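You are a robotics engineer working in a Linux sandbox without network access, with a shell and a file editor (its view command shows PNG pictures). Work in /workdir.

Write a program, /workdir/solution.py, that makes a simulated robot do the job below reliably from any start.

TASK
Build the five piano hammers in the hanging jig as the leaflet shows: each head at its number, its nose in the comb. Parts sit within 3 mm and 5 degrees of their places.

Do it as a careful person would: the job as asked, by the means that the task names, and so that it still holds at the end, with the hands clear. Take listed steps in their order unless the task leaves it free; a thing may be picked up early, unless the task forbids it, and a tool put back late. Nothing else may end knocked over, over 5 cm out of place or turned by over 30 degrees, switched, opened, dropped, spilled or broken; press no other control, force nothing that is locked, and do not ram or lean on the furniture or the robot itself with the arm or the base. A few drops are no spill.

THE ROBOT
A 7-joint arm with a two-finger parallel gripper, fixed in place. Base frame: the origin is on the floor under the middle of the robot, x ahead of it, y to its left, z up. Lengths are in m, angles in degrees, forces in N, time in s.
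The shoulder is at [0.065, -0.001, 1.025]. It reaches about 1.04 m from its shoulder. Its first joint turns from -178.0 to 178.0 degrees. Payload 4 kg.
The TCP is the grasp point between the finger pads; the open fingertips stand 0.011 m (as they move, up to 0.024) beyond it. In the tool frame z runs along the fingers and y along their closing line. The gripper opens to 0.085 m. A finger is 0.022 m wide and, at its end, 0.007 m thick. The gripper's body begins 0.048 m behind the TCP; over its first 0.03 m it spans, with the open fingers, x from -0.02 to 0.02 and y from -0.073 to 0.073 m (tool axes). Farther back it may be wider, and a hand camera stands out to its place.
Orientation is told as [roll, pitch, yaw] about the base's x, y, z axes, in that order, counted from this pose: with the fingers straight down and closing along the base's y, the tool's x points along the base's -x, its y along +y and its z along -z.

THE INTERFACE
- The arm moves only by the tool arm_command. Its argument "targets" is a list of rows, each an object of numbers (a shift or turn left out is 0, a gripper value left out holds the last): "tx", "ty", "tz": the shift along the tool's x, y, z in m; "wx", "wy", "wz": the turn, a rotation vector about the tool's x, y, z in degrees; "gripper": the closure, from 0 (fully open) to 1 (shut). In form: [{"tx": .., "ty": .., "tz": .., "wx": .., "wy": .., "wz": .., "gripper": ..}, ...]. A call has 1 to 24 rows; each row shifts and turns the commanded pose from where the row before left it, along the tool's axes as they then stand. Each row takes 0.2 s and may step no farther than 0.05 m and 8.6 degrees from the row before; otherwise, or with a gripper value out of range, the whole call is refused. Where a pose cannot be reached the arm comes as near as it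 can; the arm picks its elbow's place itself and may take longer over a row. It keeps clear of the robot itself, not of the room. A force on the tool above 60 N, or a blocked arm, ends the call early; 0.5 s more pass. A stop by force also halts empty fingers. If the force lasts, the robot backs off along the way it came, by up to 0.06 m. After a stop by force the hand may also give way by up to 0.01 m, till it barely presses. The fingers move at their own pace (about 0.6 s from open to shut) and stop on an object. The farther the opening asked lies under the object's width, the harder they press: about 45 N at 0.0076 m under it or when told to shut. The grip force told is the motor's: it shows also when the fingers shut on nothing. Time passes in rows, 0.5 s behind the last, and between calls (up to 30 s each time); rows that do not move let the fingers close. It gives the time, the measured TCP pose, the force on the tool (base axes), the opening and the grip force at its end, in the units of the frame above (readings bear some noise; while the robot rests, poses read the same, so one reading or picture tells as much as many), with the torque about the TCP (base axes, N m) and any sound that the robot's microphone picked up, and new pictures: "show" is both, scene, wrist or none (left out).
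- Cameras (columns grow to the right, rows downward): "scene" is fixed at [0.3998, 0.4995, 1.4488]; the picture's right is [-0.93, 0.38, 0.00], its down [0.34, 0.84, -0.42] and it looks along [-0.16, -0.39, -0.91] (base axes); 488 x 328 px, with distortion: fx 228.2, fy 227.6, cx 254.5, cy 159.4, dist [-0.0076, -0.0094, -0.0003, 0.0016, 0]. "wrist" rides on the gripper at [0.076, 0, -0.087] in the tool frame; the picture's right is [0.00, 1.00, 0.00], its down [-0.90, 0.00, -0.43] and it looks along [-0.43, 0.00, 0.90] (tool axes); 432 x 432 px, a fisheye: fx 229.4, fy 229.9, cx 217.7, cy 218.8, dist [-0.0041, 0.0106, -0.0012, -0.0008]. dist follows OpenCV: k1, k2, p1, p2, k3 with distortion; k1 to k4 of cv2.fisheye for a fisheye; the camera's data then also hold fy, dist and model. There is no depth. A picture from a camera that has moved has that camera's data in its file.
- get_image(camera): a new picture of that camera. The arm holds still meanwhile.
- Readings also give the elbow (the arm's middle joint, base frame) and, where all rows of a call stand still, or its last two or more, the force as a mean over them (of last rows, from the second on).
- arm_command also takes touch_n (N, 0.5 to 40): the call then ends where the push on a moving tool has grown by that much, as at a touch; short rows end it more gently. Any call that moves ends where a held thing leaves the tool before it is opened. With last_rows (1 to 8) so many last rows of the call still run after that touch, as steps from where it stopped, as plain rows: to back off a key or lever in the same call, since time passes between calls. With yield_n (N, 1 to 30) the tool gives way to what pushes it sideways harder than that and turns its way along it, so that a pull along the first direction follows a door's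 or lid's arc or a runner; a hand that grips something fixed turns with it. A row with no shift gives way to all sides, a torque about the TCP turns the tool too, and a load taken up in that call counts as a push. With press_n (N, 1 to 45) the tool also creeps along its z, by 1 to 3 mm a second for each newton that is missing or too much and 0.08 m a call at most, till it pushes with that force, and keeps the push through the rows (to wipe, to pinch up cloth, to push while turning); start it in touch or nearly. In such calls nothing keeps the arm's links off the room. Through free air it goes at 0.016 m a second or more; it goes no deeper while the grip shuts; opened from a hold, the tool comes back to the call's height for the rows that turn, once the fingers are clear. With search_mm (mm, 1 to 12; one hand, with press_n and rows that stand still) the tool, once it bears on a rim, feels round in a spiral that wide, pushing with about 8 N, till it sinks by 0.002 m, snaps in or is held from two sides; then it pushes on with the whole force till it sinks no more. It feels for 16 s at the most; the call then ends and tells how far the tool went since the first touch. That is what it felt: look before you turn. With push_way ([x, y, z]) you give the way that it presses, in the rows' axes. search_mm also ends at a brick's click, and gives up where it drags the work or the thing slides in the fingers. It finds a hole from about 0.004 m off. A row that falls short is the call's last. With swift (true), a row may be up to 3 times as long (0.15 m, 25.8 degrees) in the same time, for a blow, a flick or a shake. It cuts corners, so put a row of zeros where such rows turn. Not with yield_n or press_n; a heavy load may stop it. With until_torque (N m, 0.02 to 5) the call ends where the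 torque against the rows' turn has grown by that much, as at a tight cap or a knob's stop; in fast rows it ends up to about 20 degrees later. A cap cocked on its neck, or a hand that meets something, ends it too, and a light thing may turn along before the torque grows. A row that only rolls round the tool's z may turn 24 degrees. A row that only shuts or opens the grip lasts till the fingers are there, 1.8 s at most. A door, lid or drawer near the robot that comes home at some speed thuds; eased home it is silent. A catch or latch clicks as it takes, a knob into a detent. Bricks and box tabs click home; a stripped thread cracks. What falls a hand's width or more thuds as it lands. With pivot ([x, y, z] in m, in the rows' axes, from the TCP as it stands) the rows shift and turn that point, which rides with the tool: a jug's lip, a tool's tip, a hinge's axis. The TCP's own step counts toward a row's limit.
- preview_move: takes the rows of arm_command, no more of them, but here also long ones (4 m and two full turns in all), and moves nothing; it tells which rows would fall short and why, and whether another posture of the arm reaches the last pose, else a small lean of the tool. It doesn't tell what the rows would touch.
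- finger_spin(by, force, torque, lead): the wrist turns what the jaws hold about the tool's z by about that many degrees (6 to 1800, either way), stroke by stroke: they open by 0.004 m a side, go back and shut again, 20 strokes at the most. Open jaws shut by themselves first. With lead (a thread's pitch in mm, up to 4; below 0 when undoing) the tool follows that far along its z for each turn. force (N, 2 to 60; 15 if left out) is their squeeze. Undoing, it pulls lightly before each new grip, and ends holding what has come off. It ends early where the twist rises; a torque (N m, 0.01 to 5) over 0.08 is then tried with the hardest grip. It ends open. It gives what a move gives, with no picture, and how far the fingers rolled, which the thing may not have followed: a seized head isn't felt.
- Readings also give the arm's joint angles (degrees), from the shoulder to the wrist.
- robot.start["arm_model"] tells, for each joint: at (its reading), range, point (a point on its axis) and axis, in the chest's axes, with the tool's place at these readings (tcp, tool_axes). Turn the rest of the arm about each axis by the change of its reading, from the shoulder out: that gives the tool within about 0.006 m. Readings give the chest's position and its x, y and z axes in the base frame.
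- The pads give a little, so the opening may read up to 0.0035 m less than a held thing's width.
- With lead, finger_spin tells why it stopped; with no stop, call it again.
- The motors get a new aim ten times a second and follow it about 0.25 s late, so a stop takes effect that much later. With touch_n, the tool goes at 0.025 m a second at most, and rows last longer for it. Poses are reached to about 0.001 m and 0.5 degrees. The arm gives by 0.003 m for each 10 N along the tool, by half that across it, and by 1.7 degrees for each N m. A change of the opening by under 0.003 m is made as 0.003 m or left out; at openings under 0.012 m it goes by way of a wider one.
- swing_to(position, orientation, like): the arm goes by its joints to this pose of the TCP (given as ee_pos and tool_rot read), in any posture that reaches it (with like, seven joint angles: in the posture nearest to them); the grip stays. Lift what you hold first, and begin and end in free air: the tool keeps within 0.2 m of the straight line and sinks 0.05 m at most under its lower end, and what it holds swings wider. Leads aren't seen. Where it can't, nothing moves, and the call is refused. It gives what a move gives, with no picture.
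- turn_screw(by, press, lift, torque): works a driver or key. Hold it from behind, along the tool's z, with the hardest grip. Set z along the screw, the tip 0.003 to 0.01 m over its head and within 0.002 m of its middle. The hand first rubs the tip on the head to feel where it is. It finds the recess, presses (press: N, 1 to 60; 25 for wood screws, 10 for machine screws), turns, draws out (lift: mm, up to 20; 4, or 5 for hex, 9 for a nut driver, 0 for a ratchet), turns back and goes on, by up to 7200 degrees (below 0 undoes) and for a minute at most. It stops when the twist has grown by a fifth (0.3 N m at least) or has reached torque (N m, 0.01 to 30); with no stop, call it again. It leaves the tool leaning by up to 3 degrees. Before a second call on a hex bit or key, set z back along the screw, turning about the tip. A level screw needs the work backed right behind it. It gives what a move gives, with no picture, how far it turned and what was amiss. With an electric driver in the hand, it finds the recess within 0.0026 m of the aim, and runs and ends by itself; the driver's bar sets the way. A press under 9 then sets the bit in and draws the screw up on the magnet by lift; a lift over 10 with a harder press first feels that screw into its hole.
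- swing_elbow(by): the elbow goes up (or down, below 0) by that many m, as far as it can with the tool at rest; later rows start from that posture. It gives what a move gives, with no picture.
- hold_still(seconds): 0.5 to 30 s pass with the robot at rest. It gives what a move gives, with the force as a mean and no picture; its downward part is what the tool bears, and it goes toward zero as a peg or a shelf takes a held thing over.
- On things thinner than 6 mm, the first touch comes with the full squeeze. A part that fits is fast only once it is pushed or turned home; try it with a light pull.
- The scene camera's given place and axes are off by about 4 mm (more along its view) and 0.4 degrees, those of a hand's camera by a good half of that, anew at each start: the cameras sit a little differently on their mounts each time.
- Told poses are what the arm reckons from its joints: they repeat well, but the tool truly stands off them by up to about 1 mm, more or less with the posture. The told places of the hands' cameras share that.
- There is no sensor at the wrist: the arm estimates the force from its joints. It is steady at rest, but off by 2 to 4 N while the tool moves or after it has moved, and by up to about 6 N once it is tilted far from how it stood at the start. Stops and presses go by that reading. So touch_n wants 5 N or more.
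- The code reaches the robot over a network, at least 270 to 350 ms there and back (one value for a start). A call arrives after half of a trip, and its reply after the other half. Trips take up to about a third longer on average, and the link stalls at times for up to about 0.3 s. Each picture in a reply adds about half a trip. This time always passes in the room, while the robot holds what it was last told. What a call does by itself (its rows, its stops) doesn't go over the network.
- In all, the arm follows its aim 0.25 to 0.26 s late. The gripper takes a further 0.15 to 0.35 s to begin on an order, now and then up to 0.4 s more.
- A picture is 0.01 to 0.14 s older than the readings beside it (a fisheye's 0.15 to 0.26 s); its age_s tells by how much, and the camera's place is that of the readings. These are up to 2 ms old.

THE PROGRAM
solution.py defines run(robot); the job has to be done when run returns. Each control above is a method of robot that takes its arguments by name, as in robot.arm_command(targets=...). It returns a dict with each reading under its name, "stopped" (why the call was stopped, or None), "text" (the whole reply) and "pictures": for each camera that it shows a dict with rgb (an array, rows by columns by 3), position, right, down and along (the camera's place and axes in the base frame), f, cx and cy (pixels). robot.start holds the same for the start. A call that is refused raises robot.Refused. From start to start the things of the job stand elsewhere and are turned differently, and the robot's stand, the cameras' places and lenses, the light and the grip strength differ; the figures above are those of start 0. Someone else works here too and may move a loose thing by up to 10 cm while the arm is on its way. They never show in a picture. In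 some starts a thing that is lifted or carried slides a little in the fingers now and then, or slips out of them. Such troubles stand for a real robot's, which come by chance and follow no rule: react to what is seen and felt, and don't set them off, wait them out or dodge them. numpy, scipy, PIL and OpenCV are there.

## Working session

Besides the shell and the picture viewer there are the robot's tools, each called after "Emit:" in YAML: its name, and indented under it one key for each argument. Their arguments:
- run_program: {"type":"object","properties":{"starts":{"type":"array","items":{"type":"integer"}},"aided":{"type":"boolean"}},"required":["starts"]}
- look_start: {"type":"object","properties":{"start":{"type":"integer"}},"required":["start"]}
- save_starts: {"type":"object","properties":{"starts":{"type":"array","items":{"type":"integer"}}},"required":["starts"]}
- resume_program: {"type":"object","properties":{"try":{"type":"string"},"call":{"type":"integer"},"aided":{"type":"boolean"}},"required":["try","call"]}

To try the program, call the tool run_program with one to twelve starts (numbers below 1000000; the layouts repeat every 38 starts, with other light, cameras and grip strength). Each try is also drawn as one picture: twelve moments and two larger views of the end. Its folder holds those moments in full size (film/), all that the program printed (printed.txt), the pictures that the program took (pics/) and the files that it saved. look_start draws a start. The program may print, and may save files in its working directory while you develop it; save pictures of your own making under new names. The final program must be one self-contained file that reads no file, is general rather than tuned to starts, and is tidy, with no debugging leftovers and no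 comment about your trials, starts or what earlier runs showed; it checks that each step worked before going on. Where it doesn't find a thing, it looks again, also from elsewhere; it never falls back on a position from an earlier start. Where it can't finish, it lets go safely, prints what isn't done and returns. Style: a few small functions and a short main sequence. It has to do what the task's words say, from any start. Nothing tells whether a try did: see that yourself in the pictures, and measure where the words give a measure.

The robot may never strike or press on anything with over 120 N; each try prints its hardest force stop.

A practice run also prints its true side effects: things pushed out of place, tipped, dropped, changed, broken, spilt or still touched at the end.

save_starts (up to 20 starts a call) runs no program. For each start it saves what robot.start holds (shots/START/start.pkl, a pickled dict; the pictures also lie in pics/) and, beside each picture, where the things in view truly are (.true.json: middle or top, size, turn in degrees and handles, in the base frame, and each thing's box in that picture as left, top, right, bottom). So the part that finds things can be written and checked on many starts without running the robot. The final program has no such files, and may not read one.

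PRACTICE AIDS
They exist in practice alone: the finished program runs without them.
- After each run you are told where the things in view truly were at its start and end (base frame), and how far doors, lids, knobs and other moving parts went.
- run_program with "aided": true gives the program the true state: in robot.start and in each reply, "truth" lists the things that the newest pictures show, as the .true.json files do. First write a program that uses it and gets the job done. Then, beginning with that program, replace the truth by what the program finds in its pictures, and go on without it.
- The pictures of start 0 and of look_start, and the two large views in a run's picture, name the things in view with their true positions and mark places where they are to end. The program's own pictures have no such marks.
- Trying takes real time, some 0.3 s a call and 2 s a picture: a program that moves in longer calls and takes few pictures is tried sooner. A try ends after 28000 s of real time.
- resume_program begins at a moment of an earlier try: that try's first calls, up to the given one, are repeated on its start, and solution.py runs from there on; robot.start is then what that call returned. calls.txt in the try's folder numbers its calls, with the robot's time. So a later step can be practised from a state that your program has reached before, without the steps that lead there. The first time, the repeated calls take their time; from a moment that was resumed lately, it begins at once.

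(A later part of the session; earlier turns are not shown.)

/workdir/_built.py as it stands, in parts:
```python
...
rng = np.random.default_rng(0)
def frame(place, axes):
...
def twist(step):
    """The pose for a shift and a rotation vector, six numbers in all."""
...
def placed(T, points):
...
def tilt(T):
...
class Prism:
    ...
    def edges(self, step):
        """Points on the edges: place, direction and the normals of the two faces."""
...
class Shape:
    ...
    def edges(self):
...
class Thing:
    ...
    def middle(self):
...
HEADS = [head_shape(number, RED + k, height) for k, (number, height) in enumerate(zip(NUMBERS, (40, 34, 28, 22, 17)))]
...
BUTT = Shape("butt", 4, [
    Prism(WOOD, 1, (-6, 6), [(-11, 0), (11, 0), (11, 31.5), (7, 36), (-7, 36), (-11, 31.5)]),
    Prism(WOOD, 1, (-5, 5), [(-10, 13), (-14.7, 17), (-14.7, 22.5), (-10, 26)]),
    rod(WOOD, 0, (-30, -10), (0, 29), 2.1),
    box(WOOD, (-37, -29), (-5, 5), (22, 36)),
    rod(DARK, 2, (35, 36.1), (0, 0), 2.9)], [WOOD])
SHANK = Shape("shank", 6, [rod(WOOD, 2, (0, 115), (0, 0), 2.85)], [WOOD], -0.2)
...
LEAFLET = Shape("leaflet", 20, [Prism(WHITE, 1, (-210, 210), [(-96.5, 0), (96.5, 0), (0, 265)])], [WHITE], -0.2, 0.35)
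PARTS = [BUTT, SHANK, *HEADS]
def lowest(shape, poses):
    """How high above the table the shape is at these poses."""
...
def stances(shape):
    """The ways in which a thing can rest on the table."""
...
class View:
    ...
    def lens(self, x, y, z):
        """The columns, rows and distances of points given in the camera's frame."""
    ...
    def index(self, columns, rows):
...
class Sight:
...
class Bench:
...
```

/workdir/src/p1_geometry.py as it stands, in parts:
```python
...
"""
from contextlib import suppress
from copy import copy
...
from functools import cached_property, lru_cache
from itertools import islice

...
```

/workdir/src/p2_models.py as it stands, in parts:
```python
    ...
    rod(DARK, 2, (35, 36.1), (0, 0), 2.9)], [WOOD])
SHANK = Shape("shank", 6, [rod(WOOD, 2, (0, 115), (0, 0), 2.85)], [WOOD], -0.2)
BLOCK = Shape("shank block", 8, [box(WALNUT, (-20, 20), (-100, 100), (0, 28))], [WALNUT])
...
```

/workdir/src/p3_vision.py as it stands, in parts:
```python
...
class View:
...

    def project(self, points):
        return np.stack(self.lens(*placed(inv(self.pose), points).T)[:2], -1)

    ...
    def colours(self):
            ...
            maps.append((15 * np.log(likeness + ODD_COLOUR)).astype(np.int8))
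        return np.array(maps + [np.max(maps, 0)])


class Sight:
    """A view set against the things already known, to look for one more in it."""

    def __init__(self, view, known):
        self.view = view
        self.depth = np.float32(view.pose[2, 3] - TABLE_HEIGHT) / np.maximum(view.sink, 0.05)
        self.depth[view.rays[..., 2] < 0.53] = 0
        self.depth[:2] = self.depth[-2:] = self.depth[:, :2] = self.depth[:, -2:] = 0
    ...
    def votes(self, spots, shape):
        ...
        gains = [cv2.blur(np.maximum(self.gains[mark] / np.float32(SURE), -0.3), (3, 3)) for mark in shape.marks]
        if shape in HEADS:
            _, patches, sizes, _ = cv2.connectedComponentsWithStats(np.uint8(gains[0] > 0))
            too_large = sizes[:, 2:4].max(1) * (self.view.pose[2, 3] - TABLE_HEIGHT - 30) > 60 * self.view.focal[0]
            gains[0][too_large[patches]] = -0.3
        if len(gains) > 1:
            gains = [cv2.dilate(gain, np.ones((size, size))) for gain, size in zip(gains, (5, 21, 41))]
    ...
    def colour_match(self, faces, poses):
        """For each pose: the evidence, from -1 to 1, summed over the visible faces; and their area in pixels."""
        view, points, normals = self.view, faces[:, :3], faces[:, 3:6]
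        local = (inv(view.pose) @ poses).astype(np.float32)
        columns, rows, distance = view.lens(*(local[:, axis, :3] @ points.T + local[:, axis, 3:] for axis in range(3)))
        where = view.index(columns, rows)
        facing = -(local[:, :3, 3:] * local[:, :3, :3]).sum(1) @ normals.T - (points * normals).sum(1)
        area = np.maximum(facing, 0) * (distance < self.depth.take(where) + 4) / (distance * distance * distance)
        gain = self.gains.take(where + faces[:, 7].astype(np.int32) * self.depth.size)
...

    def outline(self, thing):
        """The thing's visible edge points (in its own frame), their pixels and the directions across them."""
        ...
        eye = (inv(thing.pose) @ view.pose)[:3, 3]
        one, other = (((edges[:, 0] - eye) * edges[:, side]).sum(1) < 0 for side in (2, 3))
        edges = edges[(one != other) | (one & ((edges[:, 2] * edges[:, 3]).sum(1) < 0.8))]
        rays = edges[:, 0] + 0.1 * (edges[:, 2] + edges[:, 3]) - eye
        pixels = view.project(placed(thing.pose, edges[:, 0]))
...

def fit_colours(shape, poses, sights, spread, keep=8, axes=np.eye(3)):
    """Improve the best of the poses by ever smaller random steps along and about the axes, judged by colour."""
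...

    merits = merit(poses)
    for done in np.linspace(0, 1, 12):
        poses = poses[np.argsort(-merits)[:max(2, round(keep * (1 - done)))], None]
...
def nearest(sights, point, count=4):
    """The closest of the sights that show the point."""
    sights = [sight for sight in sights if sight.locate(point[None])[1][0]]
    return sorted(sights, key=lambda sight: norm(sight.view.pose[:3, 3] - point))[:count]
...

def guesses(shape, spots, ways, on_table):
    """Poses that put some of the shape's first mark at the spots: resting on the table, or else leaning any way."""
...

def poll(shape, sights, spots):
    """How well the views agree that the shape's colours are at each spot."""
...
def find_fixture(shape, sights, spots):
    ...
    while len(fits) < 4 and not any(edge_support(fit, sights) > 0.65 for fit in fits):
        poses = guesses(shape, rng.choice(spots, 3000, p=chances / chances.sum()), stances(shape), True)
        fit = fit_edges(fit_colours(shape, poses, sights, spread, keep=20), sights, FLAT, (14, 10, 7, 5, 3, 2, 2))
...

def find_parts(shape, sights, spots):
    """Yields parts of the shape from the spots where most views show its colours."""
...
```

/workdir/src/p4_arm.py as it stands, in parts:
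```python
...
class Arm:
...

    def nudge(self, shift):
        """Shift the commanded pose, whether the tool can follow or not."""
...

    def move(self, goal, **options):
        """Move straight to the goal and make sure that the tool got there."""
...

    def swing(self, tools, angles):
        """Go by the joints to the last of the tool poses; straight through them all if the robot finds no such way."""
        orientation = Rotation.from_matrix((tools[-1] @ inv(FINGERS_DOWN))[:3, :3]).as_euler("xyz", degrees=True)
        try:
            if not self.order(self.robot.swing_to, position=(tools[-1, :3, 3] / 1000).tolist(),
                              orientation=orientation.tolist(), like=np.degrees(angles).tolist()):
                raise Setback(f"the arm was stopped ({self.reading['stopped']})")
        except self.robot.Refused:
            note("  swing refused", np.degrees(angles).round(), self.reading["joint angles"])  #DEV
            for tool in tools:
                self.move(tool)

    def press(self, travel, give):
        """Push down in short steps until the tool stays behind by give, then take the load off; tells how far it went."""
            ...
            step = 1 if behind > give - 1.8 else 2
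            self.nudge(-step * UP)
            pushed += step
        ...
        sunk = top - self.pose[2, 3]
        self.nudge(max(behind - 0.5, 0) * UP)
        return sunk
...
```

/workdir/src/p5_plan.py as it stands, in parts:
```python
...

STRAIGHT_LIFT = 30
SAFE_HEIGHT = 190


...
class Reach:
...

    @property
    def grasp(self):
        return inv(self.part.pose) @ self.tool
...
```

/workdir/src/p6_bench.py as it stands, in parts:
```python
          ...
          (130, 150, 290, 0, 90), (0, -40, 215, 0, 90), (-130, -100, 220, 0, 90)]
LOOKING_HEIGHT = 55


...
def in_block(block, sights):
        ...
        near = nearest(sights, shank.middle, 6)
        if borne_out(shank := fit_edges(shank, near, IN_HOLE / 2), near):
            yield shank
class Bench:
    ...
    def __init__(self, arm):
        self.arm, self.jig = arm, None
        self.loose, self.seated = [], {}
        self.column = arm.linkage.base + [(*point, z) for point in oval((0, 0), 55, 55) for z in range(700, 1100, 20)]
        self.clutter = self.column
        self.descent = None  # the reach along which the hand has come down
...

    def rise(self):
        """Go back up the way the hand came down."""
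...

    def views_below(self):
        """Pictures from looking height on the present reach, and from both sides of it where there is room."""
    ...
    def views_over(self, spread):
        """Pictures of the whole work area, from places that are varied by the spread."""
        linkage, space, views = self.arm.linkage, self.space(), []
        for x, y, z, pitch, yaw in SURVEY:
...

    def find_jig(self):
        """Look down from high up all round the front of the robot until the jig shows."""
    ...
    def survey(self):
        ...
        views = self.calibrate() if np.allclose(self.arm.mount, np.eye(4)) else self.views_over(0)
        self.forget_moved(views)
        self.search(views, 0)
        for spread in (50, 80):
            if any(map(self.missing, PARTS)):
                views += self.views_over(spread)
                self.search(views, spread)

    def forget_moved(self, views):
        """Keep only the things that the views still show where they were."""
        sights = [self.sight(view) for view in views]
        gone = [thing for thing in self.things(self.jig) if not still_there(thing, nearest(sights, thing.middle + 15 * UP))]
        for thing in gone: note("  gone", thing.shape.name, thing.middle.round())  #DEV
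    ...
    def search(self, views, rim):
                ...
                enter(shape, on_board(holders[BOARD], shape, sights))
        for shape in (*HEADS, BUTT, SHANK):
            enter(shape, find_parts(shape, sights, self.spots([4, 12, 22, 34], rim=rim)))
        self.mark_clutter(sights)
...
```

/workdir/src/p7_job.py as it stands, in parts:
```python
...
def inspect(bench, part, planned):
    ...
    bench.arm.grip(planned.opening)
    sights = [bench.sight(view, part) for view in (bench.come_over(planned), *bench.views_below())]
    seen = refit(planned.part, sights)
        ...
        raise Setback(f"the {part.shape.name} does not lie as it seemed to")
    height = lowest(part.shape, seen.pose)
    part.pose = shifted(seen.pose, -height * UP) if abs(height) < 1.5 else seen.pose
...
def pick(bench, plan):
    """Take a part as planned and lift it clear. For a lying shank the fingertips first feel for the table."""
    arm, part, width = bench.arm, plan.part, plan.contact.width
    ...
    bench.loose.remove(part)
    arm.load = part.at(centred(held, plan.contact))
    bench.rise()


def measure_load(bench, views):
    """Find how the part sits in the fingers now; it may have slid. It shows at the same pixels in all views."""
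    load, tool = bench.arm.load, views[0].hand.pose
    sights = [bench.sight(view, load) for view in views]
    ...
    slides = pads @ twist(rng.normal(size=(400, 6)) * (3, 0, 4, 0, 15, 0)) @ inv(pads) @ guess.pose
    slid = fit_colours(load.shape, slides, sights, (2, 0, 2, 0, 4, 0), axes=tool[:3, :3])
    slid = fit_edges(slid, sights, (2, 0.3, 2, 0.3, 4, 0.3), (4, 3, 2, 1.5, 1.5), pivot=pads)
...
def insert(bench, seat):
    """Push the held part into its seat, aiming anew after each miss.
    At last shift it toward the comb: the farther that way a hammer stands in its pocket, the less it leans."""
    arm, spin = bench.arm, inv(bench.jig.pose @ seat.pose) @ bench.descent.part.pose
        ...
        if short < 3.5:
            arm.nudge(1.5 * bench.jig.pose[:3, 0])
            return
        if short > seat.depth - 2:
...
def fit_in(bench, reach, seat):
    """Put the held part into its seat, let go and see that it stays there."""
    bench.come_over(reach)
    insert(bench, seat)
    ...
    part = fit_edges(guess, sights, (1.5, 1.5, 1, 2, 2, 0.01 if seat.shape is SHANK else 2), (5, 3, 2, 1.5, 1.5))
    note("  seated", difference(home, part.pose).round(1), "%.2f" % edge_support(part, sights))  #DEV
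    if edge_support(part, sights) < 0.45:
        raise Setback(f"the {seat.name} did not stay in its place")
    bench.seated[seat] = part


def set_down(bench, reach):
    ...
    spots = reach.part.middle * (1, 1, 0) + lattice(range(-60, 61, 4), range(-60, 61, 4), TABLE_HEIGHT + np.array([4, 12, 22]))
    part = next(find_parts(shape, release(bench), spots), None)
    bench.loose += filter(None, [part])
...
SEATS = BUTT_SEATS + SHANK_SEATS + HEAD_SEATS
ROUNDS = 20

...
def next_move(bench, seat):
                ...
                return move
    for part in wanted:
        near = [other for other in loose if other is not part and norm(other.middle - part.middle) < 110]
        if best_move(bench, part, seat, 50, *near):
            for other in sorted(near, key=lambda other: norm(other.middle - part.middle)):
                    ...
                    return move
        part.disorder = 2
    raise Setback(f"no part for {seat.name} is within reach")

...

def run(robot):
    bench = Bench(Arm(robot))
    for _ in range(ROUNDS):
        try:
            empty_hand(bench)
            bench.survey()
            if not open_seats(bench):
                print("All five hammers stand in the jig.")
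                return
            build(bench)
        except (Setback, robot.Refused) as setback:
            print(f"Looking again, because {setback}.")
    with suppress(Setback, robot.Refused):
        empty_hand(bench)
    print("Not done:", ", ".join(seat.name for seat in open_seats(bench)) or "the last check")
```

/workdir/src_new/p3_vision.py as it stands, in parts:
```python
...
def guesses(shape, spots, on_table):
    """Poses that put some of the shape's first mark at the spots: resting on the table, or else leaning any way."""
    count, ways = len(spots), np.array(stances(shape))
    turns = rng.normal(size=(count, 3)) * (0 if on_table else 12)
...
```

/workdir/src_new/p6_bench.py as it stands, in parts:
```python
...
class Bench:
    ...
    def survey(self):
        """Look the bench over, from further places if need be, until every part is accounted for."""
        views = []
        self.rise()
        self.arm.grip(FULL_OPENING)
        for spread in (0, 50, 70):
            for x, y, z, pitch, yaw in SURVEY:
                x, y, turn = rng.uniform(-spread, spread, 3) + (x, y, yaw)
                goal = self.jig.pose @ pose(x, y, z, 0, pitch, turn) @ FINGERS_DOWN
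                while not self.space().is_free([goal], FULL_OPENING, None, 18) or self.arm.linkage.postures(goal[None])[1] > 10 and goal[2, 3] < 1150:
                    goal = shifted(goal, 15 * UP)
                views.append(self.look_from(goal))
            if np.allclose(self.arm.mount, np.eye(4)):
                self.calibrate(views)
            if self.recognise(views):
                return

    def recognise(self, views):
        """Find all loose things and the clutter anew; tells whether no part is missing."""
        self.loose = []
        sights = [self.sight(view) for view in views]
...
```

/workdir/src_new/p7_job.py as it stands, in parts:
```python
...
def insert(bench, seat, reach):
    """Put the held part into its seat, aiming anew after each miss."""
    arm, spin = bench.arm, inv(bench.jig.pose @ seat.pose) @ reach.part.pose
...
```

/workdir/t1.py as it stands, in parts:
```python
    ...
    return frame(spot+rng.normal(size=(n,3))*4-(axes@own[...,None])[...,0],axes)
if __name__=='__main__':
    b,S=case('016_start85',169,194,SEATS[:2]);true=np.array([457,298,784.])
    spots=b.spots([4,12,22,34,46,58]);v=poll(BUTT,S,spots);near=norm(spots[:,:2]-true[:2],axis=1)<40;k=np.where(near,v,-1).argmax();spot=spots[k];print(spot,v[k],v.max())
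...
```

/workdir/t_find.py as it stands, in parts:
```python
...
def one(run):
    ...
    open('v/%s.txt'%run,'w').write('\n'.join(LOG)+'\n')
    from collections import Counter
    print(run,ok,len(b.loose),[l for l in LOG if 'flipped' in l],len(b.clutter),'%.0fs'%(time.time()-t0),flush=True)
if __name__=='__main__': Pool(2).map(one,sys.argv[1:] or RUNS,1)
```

View /workdir/v/a.png

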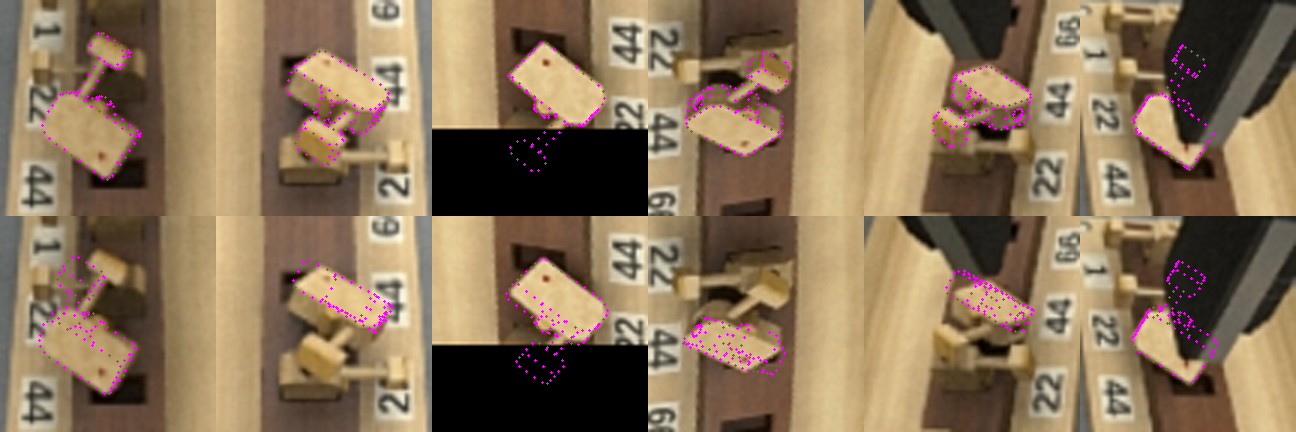

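```bash
cd /workdir; export OMP_NUM_THREADS=1 OPENBLAS_NUM_THREADS=1; cat > t3.py <<'E'
from t1 import *
C0=0.25;SIG=1.0
def grain(v):
    if 'g' not in vars(v):
        L=np.log(v.image+8);slope=cv2.Sobel(L,-1,1,0)+1j*cv2.Sobel(L,-1,0,1)
        g=(slope**2).sum(2)/((abs(slope)**2).sum(2)+C0)
        v.g=(cv2.GaussianBlur(g.real,(0,0),SIG)+1j*cv2.GaussianBlur(g.imag,(0,0),SIG)).astype(np.complex64)
    return v.g
def grain_match(s,edges,poses,base=0.15):
    view=s.view;local=(inv(view.pose)@poses).astype(np.float32);edges=edges.astype(np.float32)
    (c,r,d),(c2,r2,_)=(view.lens(*(local[:,a,:3]@P.T+local[:,a,3:] for a in range(3))) for P in (edges[:,0],edges[:,0]+edges[:,1]))
    eye=-(local[:,:3,3:]*local[:,:3,:3]).sum(1)
    one,other=(eye@edges[:,k].T>(edges[:,0]*edges[:,k]).sum(1) for k in(2,3))
    where=view.index(c,r);vis=((one!=other)|one&((edges[:,2]*edges[:,3]).sum(1)<.8))&(d<s.depth.take(where)+4)
    t=(c2-c)-1j*(r2-r);n=abs(t)+1e-6
    return ((-(grain(view).take(where)*t*t).real/n-base*n)*vis).sum(1)
def fit2(shape,poses,sights,spread,keep=8,lam=4):
    faces=shape.faces[rng.permutation(len(shape.faces))[:450]];E=shape.edges[rng.permutation(len(shape.edges))[:200]]
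    scale=len(faces)/len(shape.faces)*len(shape.edges)/len(E)*shape.step*.8
    def merit(poses):
        out=[]
        for k in range(0,len(poses),100):
            P=poses[k:k+100];out.append(colour_match(faces,P,sights)[0]+(lam*scale*sum(grain_match(s,E,P) for s in sights) if lam else 0))
        return np.hstack(out)
    merits=merit(poses)
    for done in np.linspace(0,1,12):
        poses=poses[np.argsort(-merits)[:max(2,round(keep*(1-done)))],None]
        steps=rng.normal(size=(len(poses),24,6))*spread*0.15**done*rng.random((len(poses),24,1));steps[:,0]=0
        pivots=frame(placed(poses,shape.middle[None])[...,0,:],np.eye(3))
        young=pivots@twist(steps)@inv(pivots)@poses
        merits=merit(young.reshape(-1,4,4)).reshape(len(poses),-1)
        poses,merits=young[np.arange(len(poses)),merits.argmax(1)],merits.max(1)
    return Thing(shape,poses[merits.argmax()])
def trial(name,shape,S,spot,true,cnt=5):
    N=nearest(S,spot,cnt)
    for lam,n,keep in((0,1500,8),(4,1500,8),(10,1500,8),(10,3000,20)):
        out=[];t0=time.process_time()
        for i in range(8):
            p=refit(fit2(shape,rand_guesses(shape,spot,n),N,(5,5,5,17,17,17),keep,lam),N)
            out.append('%.0f/%.0f e%.2f'%(norm(p.middle-true),tilt(p.pose),edge_support(p,N)))
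        print(name,lam,n,keep,'%.1fs'%((time.process_time()-t0)/8),*out,sep=' | ')
if __name__=='__main__':
    b,S=case('016_start85',169,194,SEATS[:2]);true=placed(b.jig.pose,np.array([[-6,23,47.]]))[0]
    trial('85',BUTT,S,np.array([463.76,278.96,774.]),true)
    b,S=case('016_start106',256,284,SEATS[:4]);trial('106',BUTT,S,np.array([814,13,752.]),np.array([814,13,746.]))
    V=survey_of('013_start30');b=load_bench('013_start30');h=[t for t in b.loose if t.shape is HEADS[1]][0]
    trial('30',HEADS[1],[b.sight(v,h) for v in V],placed(h.pose,np.array([[12.,0,7]]))[0],np.array([258,-36,752.]))
E
python t3.py
```

```text
85 | 0 | 1500 | 8 | 0.5s | 13/80 e0.47 | 14/95 e0.43 | 12/76 e0.39 | 13/80 e0.48 | 13/73 e0.38 | 13/81 e0.47 | 14/91 e0.41 | 13/81 e0.46
85 | 4 | 1500 | 8 | 0.8s | 25/89 e0.55 | 13/92 e0.42 | 14/93 e0.46 | 25/91 e0.55 | 1/82 e0.78 | 1/84 e0.78 | 13/81 e0.48 | 26/91 e0.52
85 | 10 | 1500 | 8 | 0.8s | 25/93 e0.56 | 1/84 e0.78 | 14/81 e0.50 | 24/91 e0.54 | 1/82 e0.77 | 1/82 e0.78 | 1/85 e0.77 | 12/89 e0.55
85 | 10 | 3000 | 20 | 1.6s | 1/82 e0.78 | 25/90 e0.53 | 24/91 e0.55 | 1/84 e0.78 | 1/82 e0.79 | 25/90 e0.57 | 23/93 e0.56 | 1/83 e0.79
106 | 0 | 1500 | 8 | 0.5s | 11/111 e0.54 | 2/92 e0.79 | 1/91 e0.78 | 1/92 e0.78 | 1/92 e0.78 | 9/138 e0.60 | 2/92 e0.79 | 12/121 e0.55
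106 | 4 | 1500 | 8 | 0.6s | 1/85 e0.76 | 12/109 e0.57 | 12/115 e0.56 | 1/90 e0.79 | 1/91 e0.79 | 1/90 e0.78 | 1/89 e0.77 | 2/90 e0.77
106 | 10 | 1500 | 8 | 0.5s | 26/114 e0.39 | 22/101 e0.54 | 25/113 e0.32 | 27/118 e0.36 | 22/99 e0.55 | 21/75 e0.51 | 2/91 e0.79 | 3/80 e0.68
106 | 10 | 3000 | 20 | 1.2s | 2/90 e0.78 | 2/90 e0.79 | 22/83 e0.59 | 1/89 e0.77 | 1/91 e0.77 | 1/90 e0.78 | 2/90 e0.78 | 2/90 e0.78
30 | 0 | 1500 | 8 | 0.4s | 32/46 e0.20 | 8/40 e0.45 | 3/25 e0.70 | 11/31 e0.43 | 38/70 e0.15 | 18/31 e0.41 | 33/43 e0.21 | 37/64 e0.18
30 | 4 | 1500 | 8 | 0.9s | 17/10 e0.45 | 3/24 e0.70 | 3/27 e0.73 | 3/26 e0.73 | 3/27 e0.73 | 3/27 e0.73 | 3/27 e0.72 | 3/27 e0.73
30 | 10 | 1500 | 8 | 0.9s | 4/23 e0.66 | 3/27 e0.73 | 3/26 e0.71 | 3/22 e0.69 | 3/20 e0.67 | 2/22 e0.69 | 3/27 e0.73 | 3/27 e0.70
30 | 10 | 3000 | 20 | 1.9s | 3/27 e0.73 | 3/27 e0.70 | 3/27 e0.73 | 8/10 e0.42 | 3/27 e0.73 | 3/24 e0.70 | 3/22 e0.68 | 3/26 e0.68
```

```bash
cd /workdir; export OMP_NUM_THREADS=1 OPENBLAS_NUM_THREADS=1; python - <<'E'
from ed import *
V='p3_vision.py'
sub(V,'''        return np.array(maps + [np.max(maps, 0)])
''','''        return np.array(maps + [np.max(maps, 0)])

    @cached_property
    def grain(self):
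        """The edges in the picture as complex numbers: up to 1 in size, at twice the angle of the way across."""
        light = np.log(self.image + 8)
        slope = cv2.Sobel(light, -1, 1, 0) + 1j * cv2.Sobel(light, -1, 0, 1)
        grain = (slope ** 2).sum(2) / ((abs(slope) ** 2).sum(2) + 0.25)
        return cv2.GaussianBlur(grain.real, (0, 0), 1) + 1j * cv2.GaussianBlur(grain.imag, (0, 0), 1)
''')
sub(V,'''    def project(self, points):''','''    def project_at(self, poses, points):
        """The columns, rows and distances of a thing's points for each of its poses, and the camera's place in its frame."""
        local = (inv(self.pose) @ poses).astype(np.float32)
        x, y, z = (local[:, axis, :3] @ points.T.astype(np.float32) + local[:, axis, 3:] for axis in range(3))
        return *self.lens(x, y, z), -(local[:, :3, 3:] * local[:, :3, :3]).sum(1)

    def project(self, points):''')
span(V,'        if shape in HEADS:\n            _, patches','        if len(gains) > 1','''        if shape in PARTS:
            _, patches, sizes, _ = cv2.connectedComponentsWithStats(np.uint8(gains[0] > 0))
            lengths = sizes[:, 2:4].max(1) * (self.view.pose[2, 3] - TABLE_HEIGHT - 30) / self.view.focal[0]
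            marked = shape.faces[shape.faces[:, 7] == shape.marks[0], :3]
            gains[0][(lengths > 1.4 * norm(np.ptp(marked, axis=0)))[patches]] = -0.3
''')
span(V,'        view, points, normals = self.view, faces','        area = np.maximum(facing','''        view, points, normals = self.view, faces[:, :3], faces[:, 3:6]
        columns, rows, distance, eyes = view.project_at(poses, points)
        where, facing = view.index(columns, rows), eyes @ normals.T - (points * normals).sum(1)
''')
sub(V,'''    def outline(self, thing):''','''    def grain_match(self, edges, poses):
        """For each pose: how well the picture's edges run along these, summed over the pixels that 1 mm of each takes."""
        columns, rows, distance, eyes = self.view.project_at(poses, edges[:, 0])
        ahead = self.view.project_at(poses, edges[:, 0] + edges[:, 1])
        where, along = self.view.index(columns, rows), ahead[0] - columns - 1j * (ahead[1] - rows)
        agreement = -(self.view.grain.take(where) * along * along).real / (abs(along) + 1e-6) - 0.15 * abs(along)
        return (agreement * (in_relief(edges, eyes) & (distance < self.depth.take(where) + 4))).sum(1)

    def outline(self, thing):''')
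sub(V,'''        one, other = (((edges[:, 0] - eye) * edges[:, side]).sum(1) < 0 for side in (2, 3))
        edges = edges[(one != other) | (one & ((edges[:, 2] * edges[:, 3]).sum(1) < 0.8))]
''','''        edges = edges[in_relief(edges, eye)]
''')
sub(V,'''class Sight:''','''def in_relief(edges, eyes):
    """Which edge points lie on the outline or on a sharp corner, as seen from the eyes."""
    one, other = (eyes @ edges[:, side].T > (edges[:, 0] * edges[:, side]).sum(1) for side in (2, 3))
    return (one != other) | (one & ((edges[:, 2] * edges[:, 3]).sum(1) < 0.8))


class Sight:''')
span(V,'def fit_colours(','    merits = merit(poses)\n','''def fit_roughly(shape, poses, sights, spread, keep=8, axes=np.eye(3)):
    """Improve the best of the poses by ever smaller random steps along and about the axes, judged by colours and edges."""
    faces, edges = rng.permutation(shape.faces)[:450 if shape in PARTS else 250], rng.permutation(shape.edges)[:200]
    weight = 5 * shape.step * len(faces) / len(shape.faces) * len(shape.edges) / len(edges)

    def merit(poses):
        if len(poses) > 100:
            return np.r_[merit(poses[:len(poses) // 2]), merit(poses[len(poses) // 2:])]
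        gain, area = colour_match(faces, poses, sights)
        grain = sum(sight.grain_match(edges, poses) for sight in sights if shape in PARTS)
        return gain + weight * grain - 0.03 * np.maximum(-12 - lowest(shape, poses), 0) * area

''')
span(V,'def guesses(','def poll(','''def guesses(shape, spots, ways):
    """Poses that put some of the shape's first mark at the spots: on the table in one of the ways, or else anyhow."""
    axes = Rotation.from_quat(rng.normal(size=(len(spots), 4)) * ((0, 0, 1, 1) if ways else 1)).as_matrix()
    axes = axes @ rng.choice(ways or [np.eye(4)], len(spots))[:, :3, :3]
    own = rng.choice(shape.faces[shape.faces[:, 7] == shape.marks[0], :3], len(spots))
    poses = frame(spots + rng.normal(size=spots.shape) * 4 - (axes @ own[..., None])[..., 0], axes)
    return shifted(poses, -np.outer(lowest(shape, poses), UP)) if ways else poses


def fit_part(shape, spot, sights):
    """The best fit of the shape at the spot: upright, else lying on the table, else any way up."""
    best, support = None, 0
    for ways, count in ((stances(shape)[:1], 400), (stances(shape)[1:], 1000), *[((), 1500)] * 6):
        poses = guesses(shape, np.tile(spot, (count, 1)), ways)
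        part = refit(fit_roughly(shape, poses, sights, (5, 5, 0, 0, 0, 15) if ways else (5, 5, 5, 17, 17, 17)), sights)
        if not best or edge_support(part, sights) > support + 0.03:
            best, support = part, edge_support(part, sights)
        if support > 0.75 or not ways and (support < 0.35 or colour_support(best, sights) < shape.least_colour):
            break
    return best


''')
sub(V,'stances(shape), True)','stances(shape))')
span(V,'def find_parts(',None,'''def find_parts(shape, sights, spots, doubts):
    """Yields parts of the shape from the spots where most views show its colours; poor fits join the doubts."""
    votes, tried = poll(shape, sights, spots), np.zeros(len(spots), bool)
    for _ in range(12):
        best = np.where(tried, -1, votes).argmax()
        if votes[best] < 0.04:
            return
        tried |= norm(spots[:, :2] - spots[best, :2], axis=1) < 14
        near = nearest(sights, spots[best], 5)
        if borne_out(part := fit_part(shape, spots[best], near), near):
            yield part
            votes = poll(shape, sights, spots)
        else:
            doubts.append((edge_support(part, near) + colour_support(part, near) / 4, part))


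''')
for f in (V,'p7_job.py'): sub(f,'fit_colours','fit_roughly',0)

A='p4_arm.py'
span(A,'    def nudge(self, shift):','    def move(self, goal','')
span(A,'    def swing(self, tools, angles):','    def press(','''    def swing(self, tools, angles):
        """Go by the joints to the last of the tool poses; straight through them all if the robot finds no such way."""
        orientation = Rotation.from_matrix((tools[-1] @ inv(FINGERS_DOWN))[:3, :3]).as_euler("xyz", degrees=True)
        try:
            if not self.order(self.robot.swing_to, position=(tools[-1, :3, 3] / 1000).tolist(),
                              orientation=orientation.tolist(), like=np.degrees(angles).tolist()):
                raise Setback(f"the arm was stopped ({self.reading['stopped']})")
        except self.robot.Refused:
            note("  swing refused", np.degrees(angles).round(), self.reading["joint angles"])  #DEV
            for tool in tools:
                self.move(tool)

''')
sub(A,'self.nudge(-step * UP)','self.line(shifted(self.pose, -step * UP))')
sub(A,'self.nudge(max(behind - 0.5, 0) * UP)','self.line(shifted(self.pose, max(behind - 0.5, 0) * UP))')

P='p5_plan.py'
sub(P,'''    @property
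    def grasp(self):''','''    def at_level(self, level):
        """The pose on the way at which the part is that high over the table, but at looking height at the least."""
        return self.above(max(level - lowest(self.part.shape, self.part.pose), LOOKING_HEIGHT))

    @property
    def grasp(self):''')
sub(P,'STRAIGHT_LIFT = 30\n','STRAIGHT_LIFT = 30\nLOOKING_HEIGHT = 55\n')

B='p6_bench.py'
sub(B,'LOOKING_HEIGHT = 55\n','')
sub(B,'''        self.loose, self.seated = [], {}
''','''        self.loose, self.seated = [], {}
        self.doubts = []  # parts that may lie somewhere and want a closer look, each with how likely it is
''')
span(B,'    def rise(self):','    def views_below(self):','''    def rise(self, goal=None):
        """Go back up the way the hand came down, to its top or to a pose on it."""
        reach, arm = self.descent, self.arm
        if reach:
            lift = reach.tool[2, 3] + STRAIGHT_LIFT - arm.pose[2, 3]
            if lift > 3:
                arm.move(shifted(arm.pose, lift * UP), step=10)
            arm.move(reach.top if goal is None else goal)
        self.descent = None

    def cross(self, start, end):
        """Go to the start and swing over to the end, if there is room all the way; tells whether there is."""
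        arm, linkage = self.arm, self.arm.linkage
        first, _ = linkage.solve(start[None], arm.angles[None])
        last, strain = linkage.postures(end[None], arm.angles)
        legs = int(abs((last - first) / (1, 1, 1.5, 1, 1.5, 1, 2.2)).max()) + 1
        angles = np.linspace(first[0], last[0], 24 * legs + 1)
        tools = linkage.forward(angles)[0]
        if strain > 20 or not self.space().is_free(tools, arm.opening, arm.load, 16):
            return False
        self.rise(start)
        if norm(difference(arm.pose, start)) > 2.5:
            arm.move(start)
        for k in range(24, len(tools), 24):
            arm.swing(tools[k - 18:k + 1:6], angles[k])
        return True

    def go_over(self, goal):
        """Take the hand up, and across at a safe height to over the goal."""
        self.rise()
        for level in TABLE_HEIGHT + np.arange(SAFE_HEIGHT, 520, 25):
            ends = np.array([shifted(T, max(level - T[2, 3], 0) * UP) for T in (self.arm.pose, goal)])
            if self.cross(*self.arm.linkage.within_reach(ends)):
                return
        raise Setback("there is no free way for the arm")

    def carry(self, reach):
        """Take the load over to a reach as low as there is room, so that it cannot fall far.
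        The last stretch may come in from the front."""
        arm, space = self.arm, self.space()
        for level, front in lattice(range(55, SAFE_HEIGHT, 22), (0, 60)):
            way = shifted(reach.at_level(level), np.outer(np.linspace(front, 0, 5), -self.jig.pose[:3, 0]))
            start = self.descent.at_level(level) if self.descent else arm.pose
            if space.is_free(way, arm.opening, arm.load, 6) and self.cross(start, way[0]):
                note("  carried at", level, front)  #DEV
                arm.move(way[-1], step=20)
                break
        else:
            note("  carried high")  #DEV
            self.go_over(reach.top)
            arm.move(reach.top)
        self.descent = reach

    def look_from(self, goal):
        self.go_over(goal)
        return self.arm.look(goal)

    def look_near(self, goal):
        """A picture from the goal or from as close above it as the arm gets, in a list that may be empty."""
        linkage, space = self.arm.linkage, self.space()
        goals = linkage.within_reach(shifted(goal, np.outer(range(195, -1, -15), UP)))
        goals = np.array([*takewhile(lambda goal: space.is_free([goal], FULL_OPENING, None, 20), goals)])
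        return [self.look_from(goal) for goal in goals[linkage.postures(goals)[1] < 10][-1:]] if len(goals) else []

    def check_below(self, reach, views):
        """See that nothing round the foot of a reach has been moved."""
        sights = [self.sight(view) for view in views]
        for thing in self.loose:
            if thing.shape is not LEAFLET and norm((thing.middle - reach.tool[:3, 3])[:2]) < 170 and not still_there(thing, sights):
                self.loose.remove(thing)
                raise Setback(f"the {thing.shape.name} has moved")

''')
span(B,'        linkage, space, views = self.arm.linkage, self.space(), []','    def find_jig','''        views = []
        for x, y, z, pitch, yaw in SURVEY:
            x, y, yaw = rng.uniform(-spread, spread, 3) + (x, y, yaw)
            views += self.look_near(self.jig.pose @ pose(x, y, z, 0, pitch, yaw) @ FINGERS_DOWN)
        return views

    def views_of_doubts(self):
        """Close pictures from four sides of the two likeliest places of parts that are still missing."""
        views, places = [], []
        for _, part in sorted(self.doubts, key=lambda doubt: -doubt[0]):
            if self.missing(part.shape) and len(places) < 2 and all(norm(part.middle - place) > 50 for place in places):
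                places.append(part.middle)
                for yaw in (-90, 0, 90, 180):
                    views += self.look_near(frame(part.middle + 75 * UP, self.jig.pose[:3, :3]) @ pose(yaw=yaw) @ FINGERS_DOWN)
        self.doubts = []
        return views

''')
span(B,'        self.forget_moved(views)\n        self.search','    def forget_moved','''        self.forget_moved(views)
        for spread in (0, 50, 80):
            views += self.views_of_doubts() or (self.views_over(spread) if spread else [])
            self.search(views, spread)
            if not any(map(self.missing, PARTS)):
                return

''')
sub(B,'''            enter(shape, find_parts(shape, sights, self.spots([4, 12, 22, 34], rim=rim)))''','''            enter(shape, find_parts(shape, sights, spots, self.doubts))''')
sub(B,'''        for shape in (*HEADS, BUTT, SHANK):
''','''        over_jig = placed(self.jig.pose, lattice(range(-50, 95, 5), range(-130, 131, 5), range(46, 180, 12)))
        spots = np.vstack([self.spots([4, 12, 22, 34], rim=rim), over_jig])
        for shape in (*HEADS, BUTT, SHANK):
''')
sub('p1_geometry.py','import islice','import takewhile')

J='p7_job.py'
span(J,'    sights = [bench.sight(view, part) for view in (bench.come_over','    height = lowest(part.shape','''    views = [bench.look_from(planned.top)]
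    bench.check_below(planned, views)
    bench.descent = planned
    sights = [bench.sight(view, part) for view in views + bench.views_below()]
    seen = refit(planned.part, sights)
    note("  inspect", difference(planned.part.pose, seen.pose).round(1), "low %.1f" % lowest(part.shape, seen.pose), "edges %.2f" % edge_support(seen, sights))  #DEV
    if not borne_out(seen, sights):
        other = fit_part(part.shape, part.middle, sights)
        seen = other if edge_support(other, sights) > edge_support(seen, sights) + 0.08 else seen
    if edge_support(seen, sights) < 0.42 or norm(difference(planned.part.pose, seen.pose)) > 12:
        bench.doubt(part)
        raise Setback(f"the {part.shape.name} does not lie as it seemed to")
''')
sub(B,'''    def rise(self, goal=None):''','''    def doubt(self, part):
        """Have a part looked for anew, from close by."""
        self.loose.remove(part)
        self.doubts.append((1, part))

    def rise(self, goal=None):''')
sub(J,'''    arm.load = part.at(centred(held, plan.contact))
    bench.rise()
''','''    arm.load = part.at(centred(held, plan.contact))
''')
sub(J,'Take a part as planned and lift it clear.','Close the fingers on a part as planned.')
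sub(J,'''        measure_load(bench, views)
        if norm(difference(planned''','''        measure_load(bench, views)
        bench.check_below(planned, views)
        if norm(difference(planned''')
sub(J,'''aiming anew after each miss.
    At last shift it toward the comb: the farther that way a hammer stands in its pocket, the less it leans."""''','''aiming anew after each miss."""''')
sub(J,'''            arm.nudge(1.5 * bench.jig.pose[:3, 0])
''','')
sub(J,'bench.come_over(reach)','bench.carry(reach)',0)
sub(J,'''    note("  seated", difference(home, part.pose).round(1), "%.2f" % edge_support(part, sights))  #DEV
    if edge_support(part, sights) < 0.45:
        raise Setback(f"the {seat.name} did not stay in its place")
    bench.seated[seat] = part
''','''    note("  seated", difference(home, part.pose).round(1), "%.2f" % edge_support(part, sights))  #DEV
    bench.seated[seat] = part
    if edge_support(part, sights) < 0.45:
        raise Setback(f"the {seat.name} may not have stayed in its place")
''')
sub(J,'release(bench), spots), None)','release(bench), spots, bench.doubts), None)')
sub(J,'''        part.disorder = 2
    raise Setback(f"no part''','''    for part in wanted:
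        bench.doubt(part)
    raise Setback(f"no part''')
span(J,'def run(robot):',None,'''def run(robot):
    bench, setbacks = Bench(Arm(robot)), Counter()
    while setbacks[len(bench.seated)] < PATIENCE:
        try:
            empty_hand(bench)
            bench.survey()
            if not open_seats(bench):
                print("All five hammers stand in the jig.")
                return
            build(bench)
        except (Setback, robot.Refused) as setback:
            print(f"Looking again, because {setback}.")
        setbacks[len(bench.seated)] += 1
    with suppress(Setback, robot.Refused):
        empty_hand(bench)
        bench.rise()
    print("Not done:", ", ".join(seat.name for seat in open_seats(bench)) or "the last check")
''')
sub(J,'ROUNDS = 20','PATIENCE = 7  # how often one step is taken up anew')
sub('p1_geometry.py','from contextlib','from collections import Counter\nfrom contextlib')
E
python build.py; python lint.py | grep -v "unused local"; python tf.py '013_start[0-3]' '013_start30' '013_start9' '015_start38' '015_start46' | cut -c1-150
```

```text
unused globals ['BLUE', 'GREEN', 'Seat', 'YELLOW', 'head_contacts', 'head_shape']
longest 389 lines 1619
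013_start2 | 2 | 16s | fits | 18
013_start0 | 0 | 24s | fits | 19 | OFF head 1 [510.  62. 774.] by [ 2.   0.2 -4. ] tilt 9/9
013_start3 | 3 | 37s | fits | 25 | MISSED butt [464. 310. 758.] tilt 0
013_start30 | 30 | 39s | fits | 22
013_start9 | 9 | 22s | fits | 19
015_start38 | 0 | 20s | fits | 19
015_start46 | 8 | 16s | fits | 18
```

```bash
cd /workdir; grep "fit butt" v/013_start3.txt; grep "fit head 1" v/013_start0.txt v/015_start38.txt;  grep "fit head 22" v/013_start30.txt; grep -A3 "MOVE head 1" runs/016_start76/out.txt | head -3;  grep -m1 -A1 inspect runs/016_start76/out.txt
```

```text
   fit butt [269. 287. 758.] tilt 0 colour 0.90 edges 0.83 views 5
   fit butt [579. 188. 758.] tilt 0 colour 0.90 edges 0.78 views 5
   fit butt [590. 307. 758.] tilt 0 colour 0.90 edges 0.73 views 5
   fit butt [243. 415. 759.] tilt 1 colour 0.89 edges 0.82 views 5
   fit butt [ 470. -101.  761.] tilt 97 colour -0.13 edges 0.67 views 4
   fit butt [586. -93. 749.] tilt 88 colour -0.22 edges 0.42 views 5
   fit butt [584. -96. 746.] tilt 79 colour -0.20 edges 0.62 views 5
   fit butt [495. 214. 758.] tilt 0 colour -0.02 edges 0.29 views 2
   fit butt [531. 255. 852.] tilt 101 colour 0.25 edges 0.76 views 2
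   fit butt [501. 138. 746.] tilt 90 colour 0.00 edges 0.36 views 2
   fit butt [527. 241. 746.] tilt 90 colour 0.01 edges 0.56 views 2
   fit butt [463. -91. 763.] tilt 99 colour 0.04 edges 0.70 views 5
v/013_start0.txt:   fit head 1 [512.  62. 770.] tilt 9 colour 0.51 edges 0.75 views 2
v/015_start38.txt:   fit head 1 [510.  62. 773.] tilt 8 colour 0.47 edges 0.79 views 3
   fit head 22 [257. -39. 753.] tilt 27 colour 0.77 edges 0.66 views 5
[31] MOVE head 1 to (array([ 190., -260.,   20.]), 'tilt 0') t 98.7 w 77.2 cost 5.5 17.1 lean 23 30
[34]    still? peg board 1 0.74
[34]    still? head 44 1 0.83
[38]   inspect [ 0.6 -0.6  0.2  0.6  0.2  0.1] low 13.0
[38]    fit head 1 [509.  63. 774.] tilt 8 colour 0.46 edges 0.75 views 4
```

```bash
cd /workdir; export OMP_NUM_THREADS=1 OPENBLAS_NUM_THREADS=1; python - <<'E'
from ed import *
V='p3_vision.py'
span(V,'        if shape in PARTS:\n            _, patches','        if len(gains) > 1','''        if shape in PARTS:
            _, patches, sizes, _ = cv2.connectedComponentsWithStats(np.uint8(gains[0] > 0.5))
            lengths = sizes[:, 2:4].max(1) * (self.view.pose[2, 3] - TABLE_HEIGHT - 30) / self.view.focal[0]
            too_long = lengths > 1.4 * norm(np.ptp(shape.faces[shape.faces[:, 7] == shape.marks[0], :3], axis=0))
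            gains[0][cv2.dilate(np.uint8(too_long[patches] & (patches > 0)), np.ones((5, 5))) > 0] = -0.3
''')
sub(V,'''    """The closest of the sights that show the point."""
    sights = [sight for sight in sights if sight.locate(point[None])[1][0]]''','''    """The closest of the sights that show what is just over the point."""
    sights = [sight for sight in sights if sight.locate(point[None] + 15 * UP)[1][0]]''')
B='p6_bench.py'
sub(B,'thing.middle + 15 * UP','thing.middle')
sub(B,'if borne_out(shank := fit_edges(shank, near, IN_HOLE / 2), near):','if edge_support(shank := fit_edges(shank, near, IN_HOLE / 2), near) > 0.5:')
sub('p2_models.py','[WOOD], -0.2)','[WOOD], 0.15)')
E
python tf.py '013*' '015_start38' '015_start4[056]' '016_start79' | cut -c1-150; grep -h "fit butt" v/013_start3.txt
```

```text
013_start0 | 0 | 22s | fits | 14
013_start11 | 11 | 23s | fits | 13
013_start19 | 19 | 17s | fits | 13 | EXTRA shank [ 309. -523.  804.]
013_start14 | 14 | 19s | fits | 13
013_start2 | 2 | 17s | fits | 13
013_start3 | 3 | 25s | fits | 13
013_start37 | 37 | 21s | fits | 13
013_start30 | 30 | 43s | fits | 19 | MISSED head [258. -36. 752.] tilt 24 | EXTRA head 22 [491. 601. 755.]
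013_start4 | 4 | 15s | fits | 13
013_start5 | 5 | 20s | fits | 13
013_start6 | 6 | 19s | fits | 13
015_start38 | 0 | 23s | fits | 13 | OFF head 22 [ 368. -114.  759.] by [-1.5 -0.5  0.8] tilt 84/90
013_start9 | 9 | 39s | fits | 18 | MISSED head [625. -34. 754.] tilt 11 | EXTRA head 22 [204. 555. 759.]
015_start45 | 7 | 27s | fits | 20 | MISSED butt [428. 513. 758.] tilt 0
015_start40 | 2 | 44s | fits | 14
015_start46 | 8 | 18s | fits | 13
016_start79 | 3 | 31s | fits | 13
   fit butt [464. 310. 758.] tilt 0 colour 0.85 edges 0.77 views 5
   fit butt [243. 415. 758.] tilt 0 colour 0.90 edges 0.81 views 5
   fit butt [269. 287. 758.] tilt 0 colour 0.90 edges 0.83 views 5
   fit butt [579. 188. 758.] tilt 0 colour 0.90 edges 0.78 views 5
   fit butt [590. 307. 758.] tilt 0 colour 0.90 edges 0.73 views 5
```

```bash
cd /workdir; grep "fit head 22" v/013_start30.txt v/013_start9.txt | cut -c3-; grep "fit butt" v/015_start45.txt | tail -9; cat v/01[35]*.txt | grep -B1 "found" | grep "fit \(head\|butt\)" | awk '{print $2,$(NF-4),$(NF-2)}' | sort -k2,2n | head -12 | tr '\n' ';'; cat > t4.py <<'E'
from tf import *
ims=[]
for run,P in (('013_start30',(491,601,755)),('013_start9',(204,555,759)),('015_start45',(428,513,758))):
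    V=survey_of(run);b=load_bench(run);S=[Sight(v,[b.jig]) for v in V];P=np.array(P,float)
    N=nearest(S,P,5);ims+=[draw(s.view,[t for t in b.loose if norm(t.middle-P)<5],P,h=42,s=3) for s in (N+N)[:5]]
sheet(ims,'a.png',5)
E
python t4.py
```

```text
013_start30.txt:   fit head 22 [631. 554. 764.] tilt 39 colour 0.23 edges 0.42 views 4
013_start30.txt:   fit head 22 [615. 561. 748.] tilt 144 colour 0.23 edges 0.58 views 4
013_start30.txt:   fit head 22 [711. 555. 759.] tilt 42 colour 0.14 edges 0.44 views 4
013_start30.txt:   fit head 22 [571. 562. 754.] tilt 12 colour 0.24 edges 0.30 views 4
013_start30.txt:   fit head 22 [495. 593. 764.] tilt 139 colour 0.29 edges 0.67 views 5
013_start30.txt:   fit head 22 [653. 558. 751.] tilt 136 colour 0.20 edges 0.47 views 4
013_start30.txt:   fit head 22 [491. 601. 755.] tilt 140 colour 0.31 edges 0.75 views 5
013_start9.txt:   fit head 22 [247. 540. 752.] tilt 145 colour 0.14 edges 0.51 views 5
013_start9.txt:   fit head 22 [317. 615. 747.] tilt 139 colour 0.28 edges 0.54 views 5
013_start9.txt:   fit head 22 [419. 713. 751.] tilt 135 colour 0.21 edges 0.49 views 3
013_start9.txt:   fit head 22 [420. 708. 754.] tilt 132 colour 0.09 edges 0.45 views 4
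013_start9.txt:   fit head 22 [383. 681. 748.] tilt 135 colour 0.24 edges 0.50 views 4
013_start9.txt:   fit head 22 [204. 555. 759.] tilt 140 colour 0.30 edges 0.68 views 5
   fit butt [643. 301. 758.] tilt 0 colour 0.90 edges 0.77 views 5
   fit butt [553. -34. 764.] tilt 90 colour 0.05 edges 0.43 views 3
   fit butt [550. -71. 745.] tilt 64 colour 0.17 edges 0.51 views 5
   fit butt [480.  85. 746.] tilt 90 colour 0.11 edges 0.62 views 5
   fit butt [558. 146. 758.] tilt 0 colour 0.00 edges 0.00 views 0
   fit butt [643. 301. 758.] tilt 0 colour 0.01 edges 0.79 views 5
   fit butt [247. 479. 753.] tilt 40 colour 0.38 edges 0.24 views 5
   fit butt [560.  82. 758.] tilt 0 colour 0.00 edges 0.00 views 0
   fit butt [ 360. -209.  765.] tilt 141 colour 0.36 edges 0.55 views 4
head 0.27 0.80;head 0.30 0.68;head 0.31 0.75;head 0.32 0.91;head 0.34 0.83;head 0.34 0.88;head 0.35 0.72;head 0.35 0.82;head 0.35 0.82;head 0.35 0.86;head 0.36 0.68;head 0.37 0.82;
```

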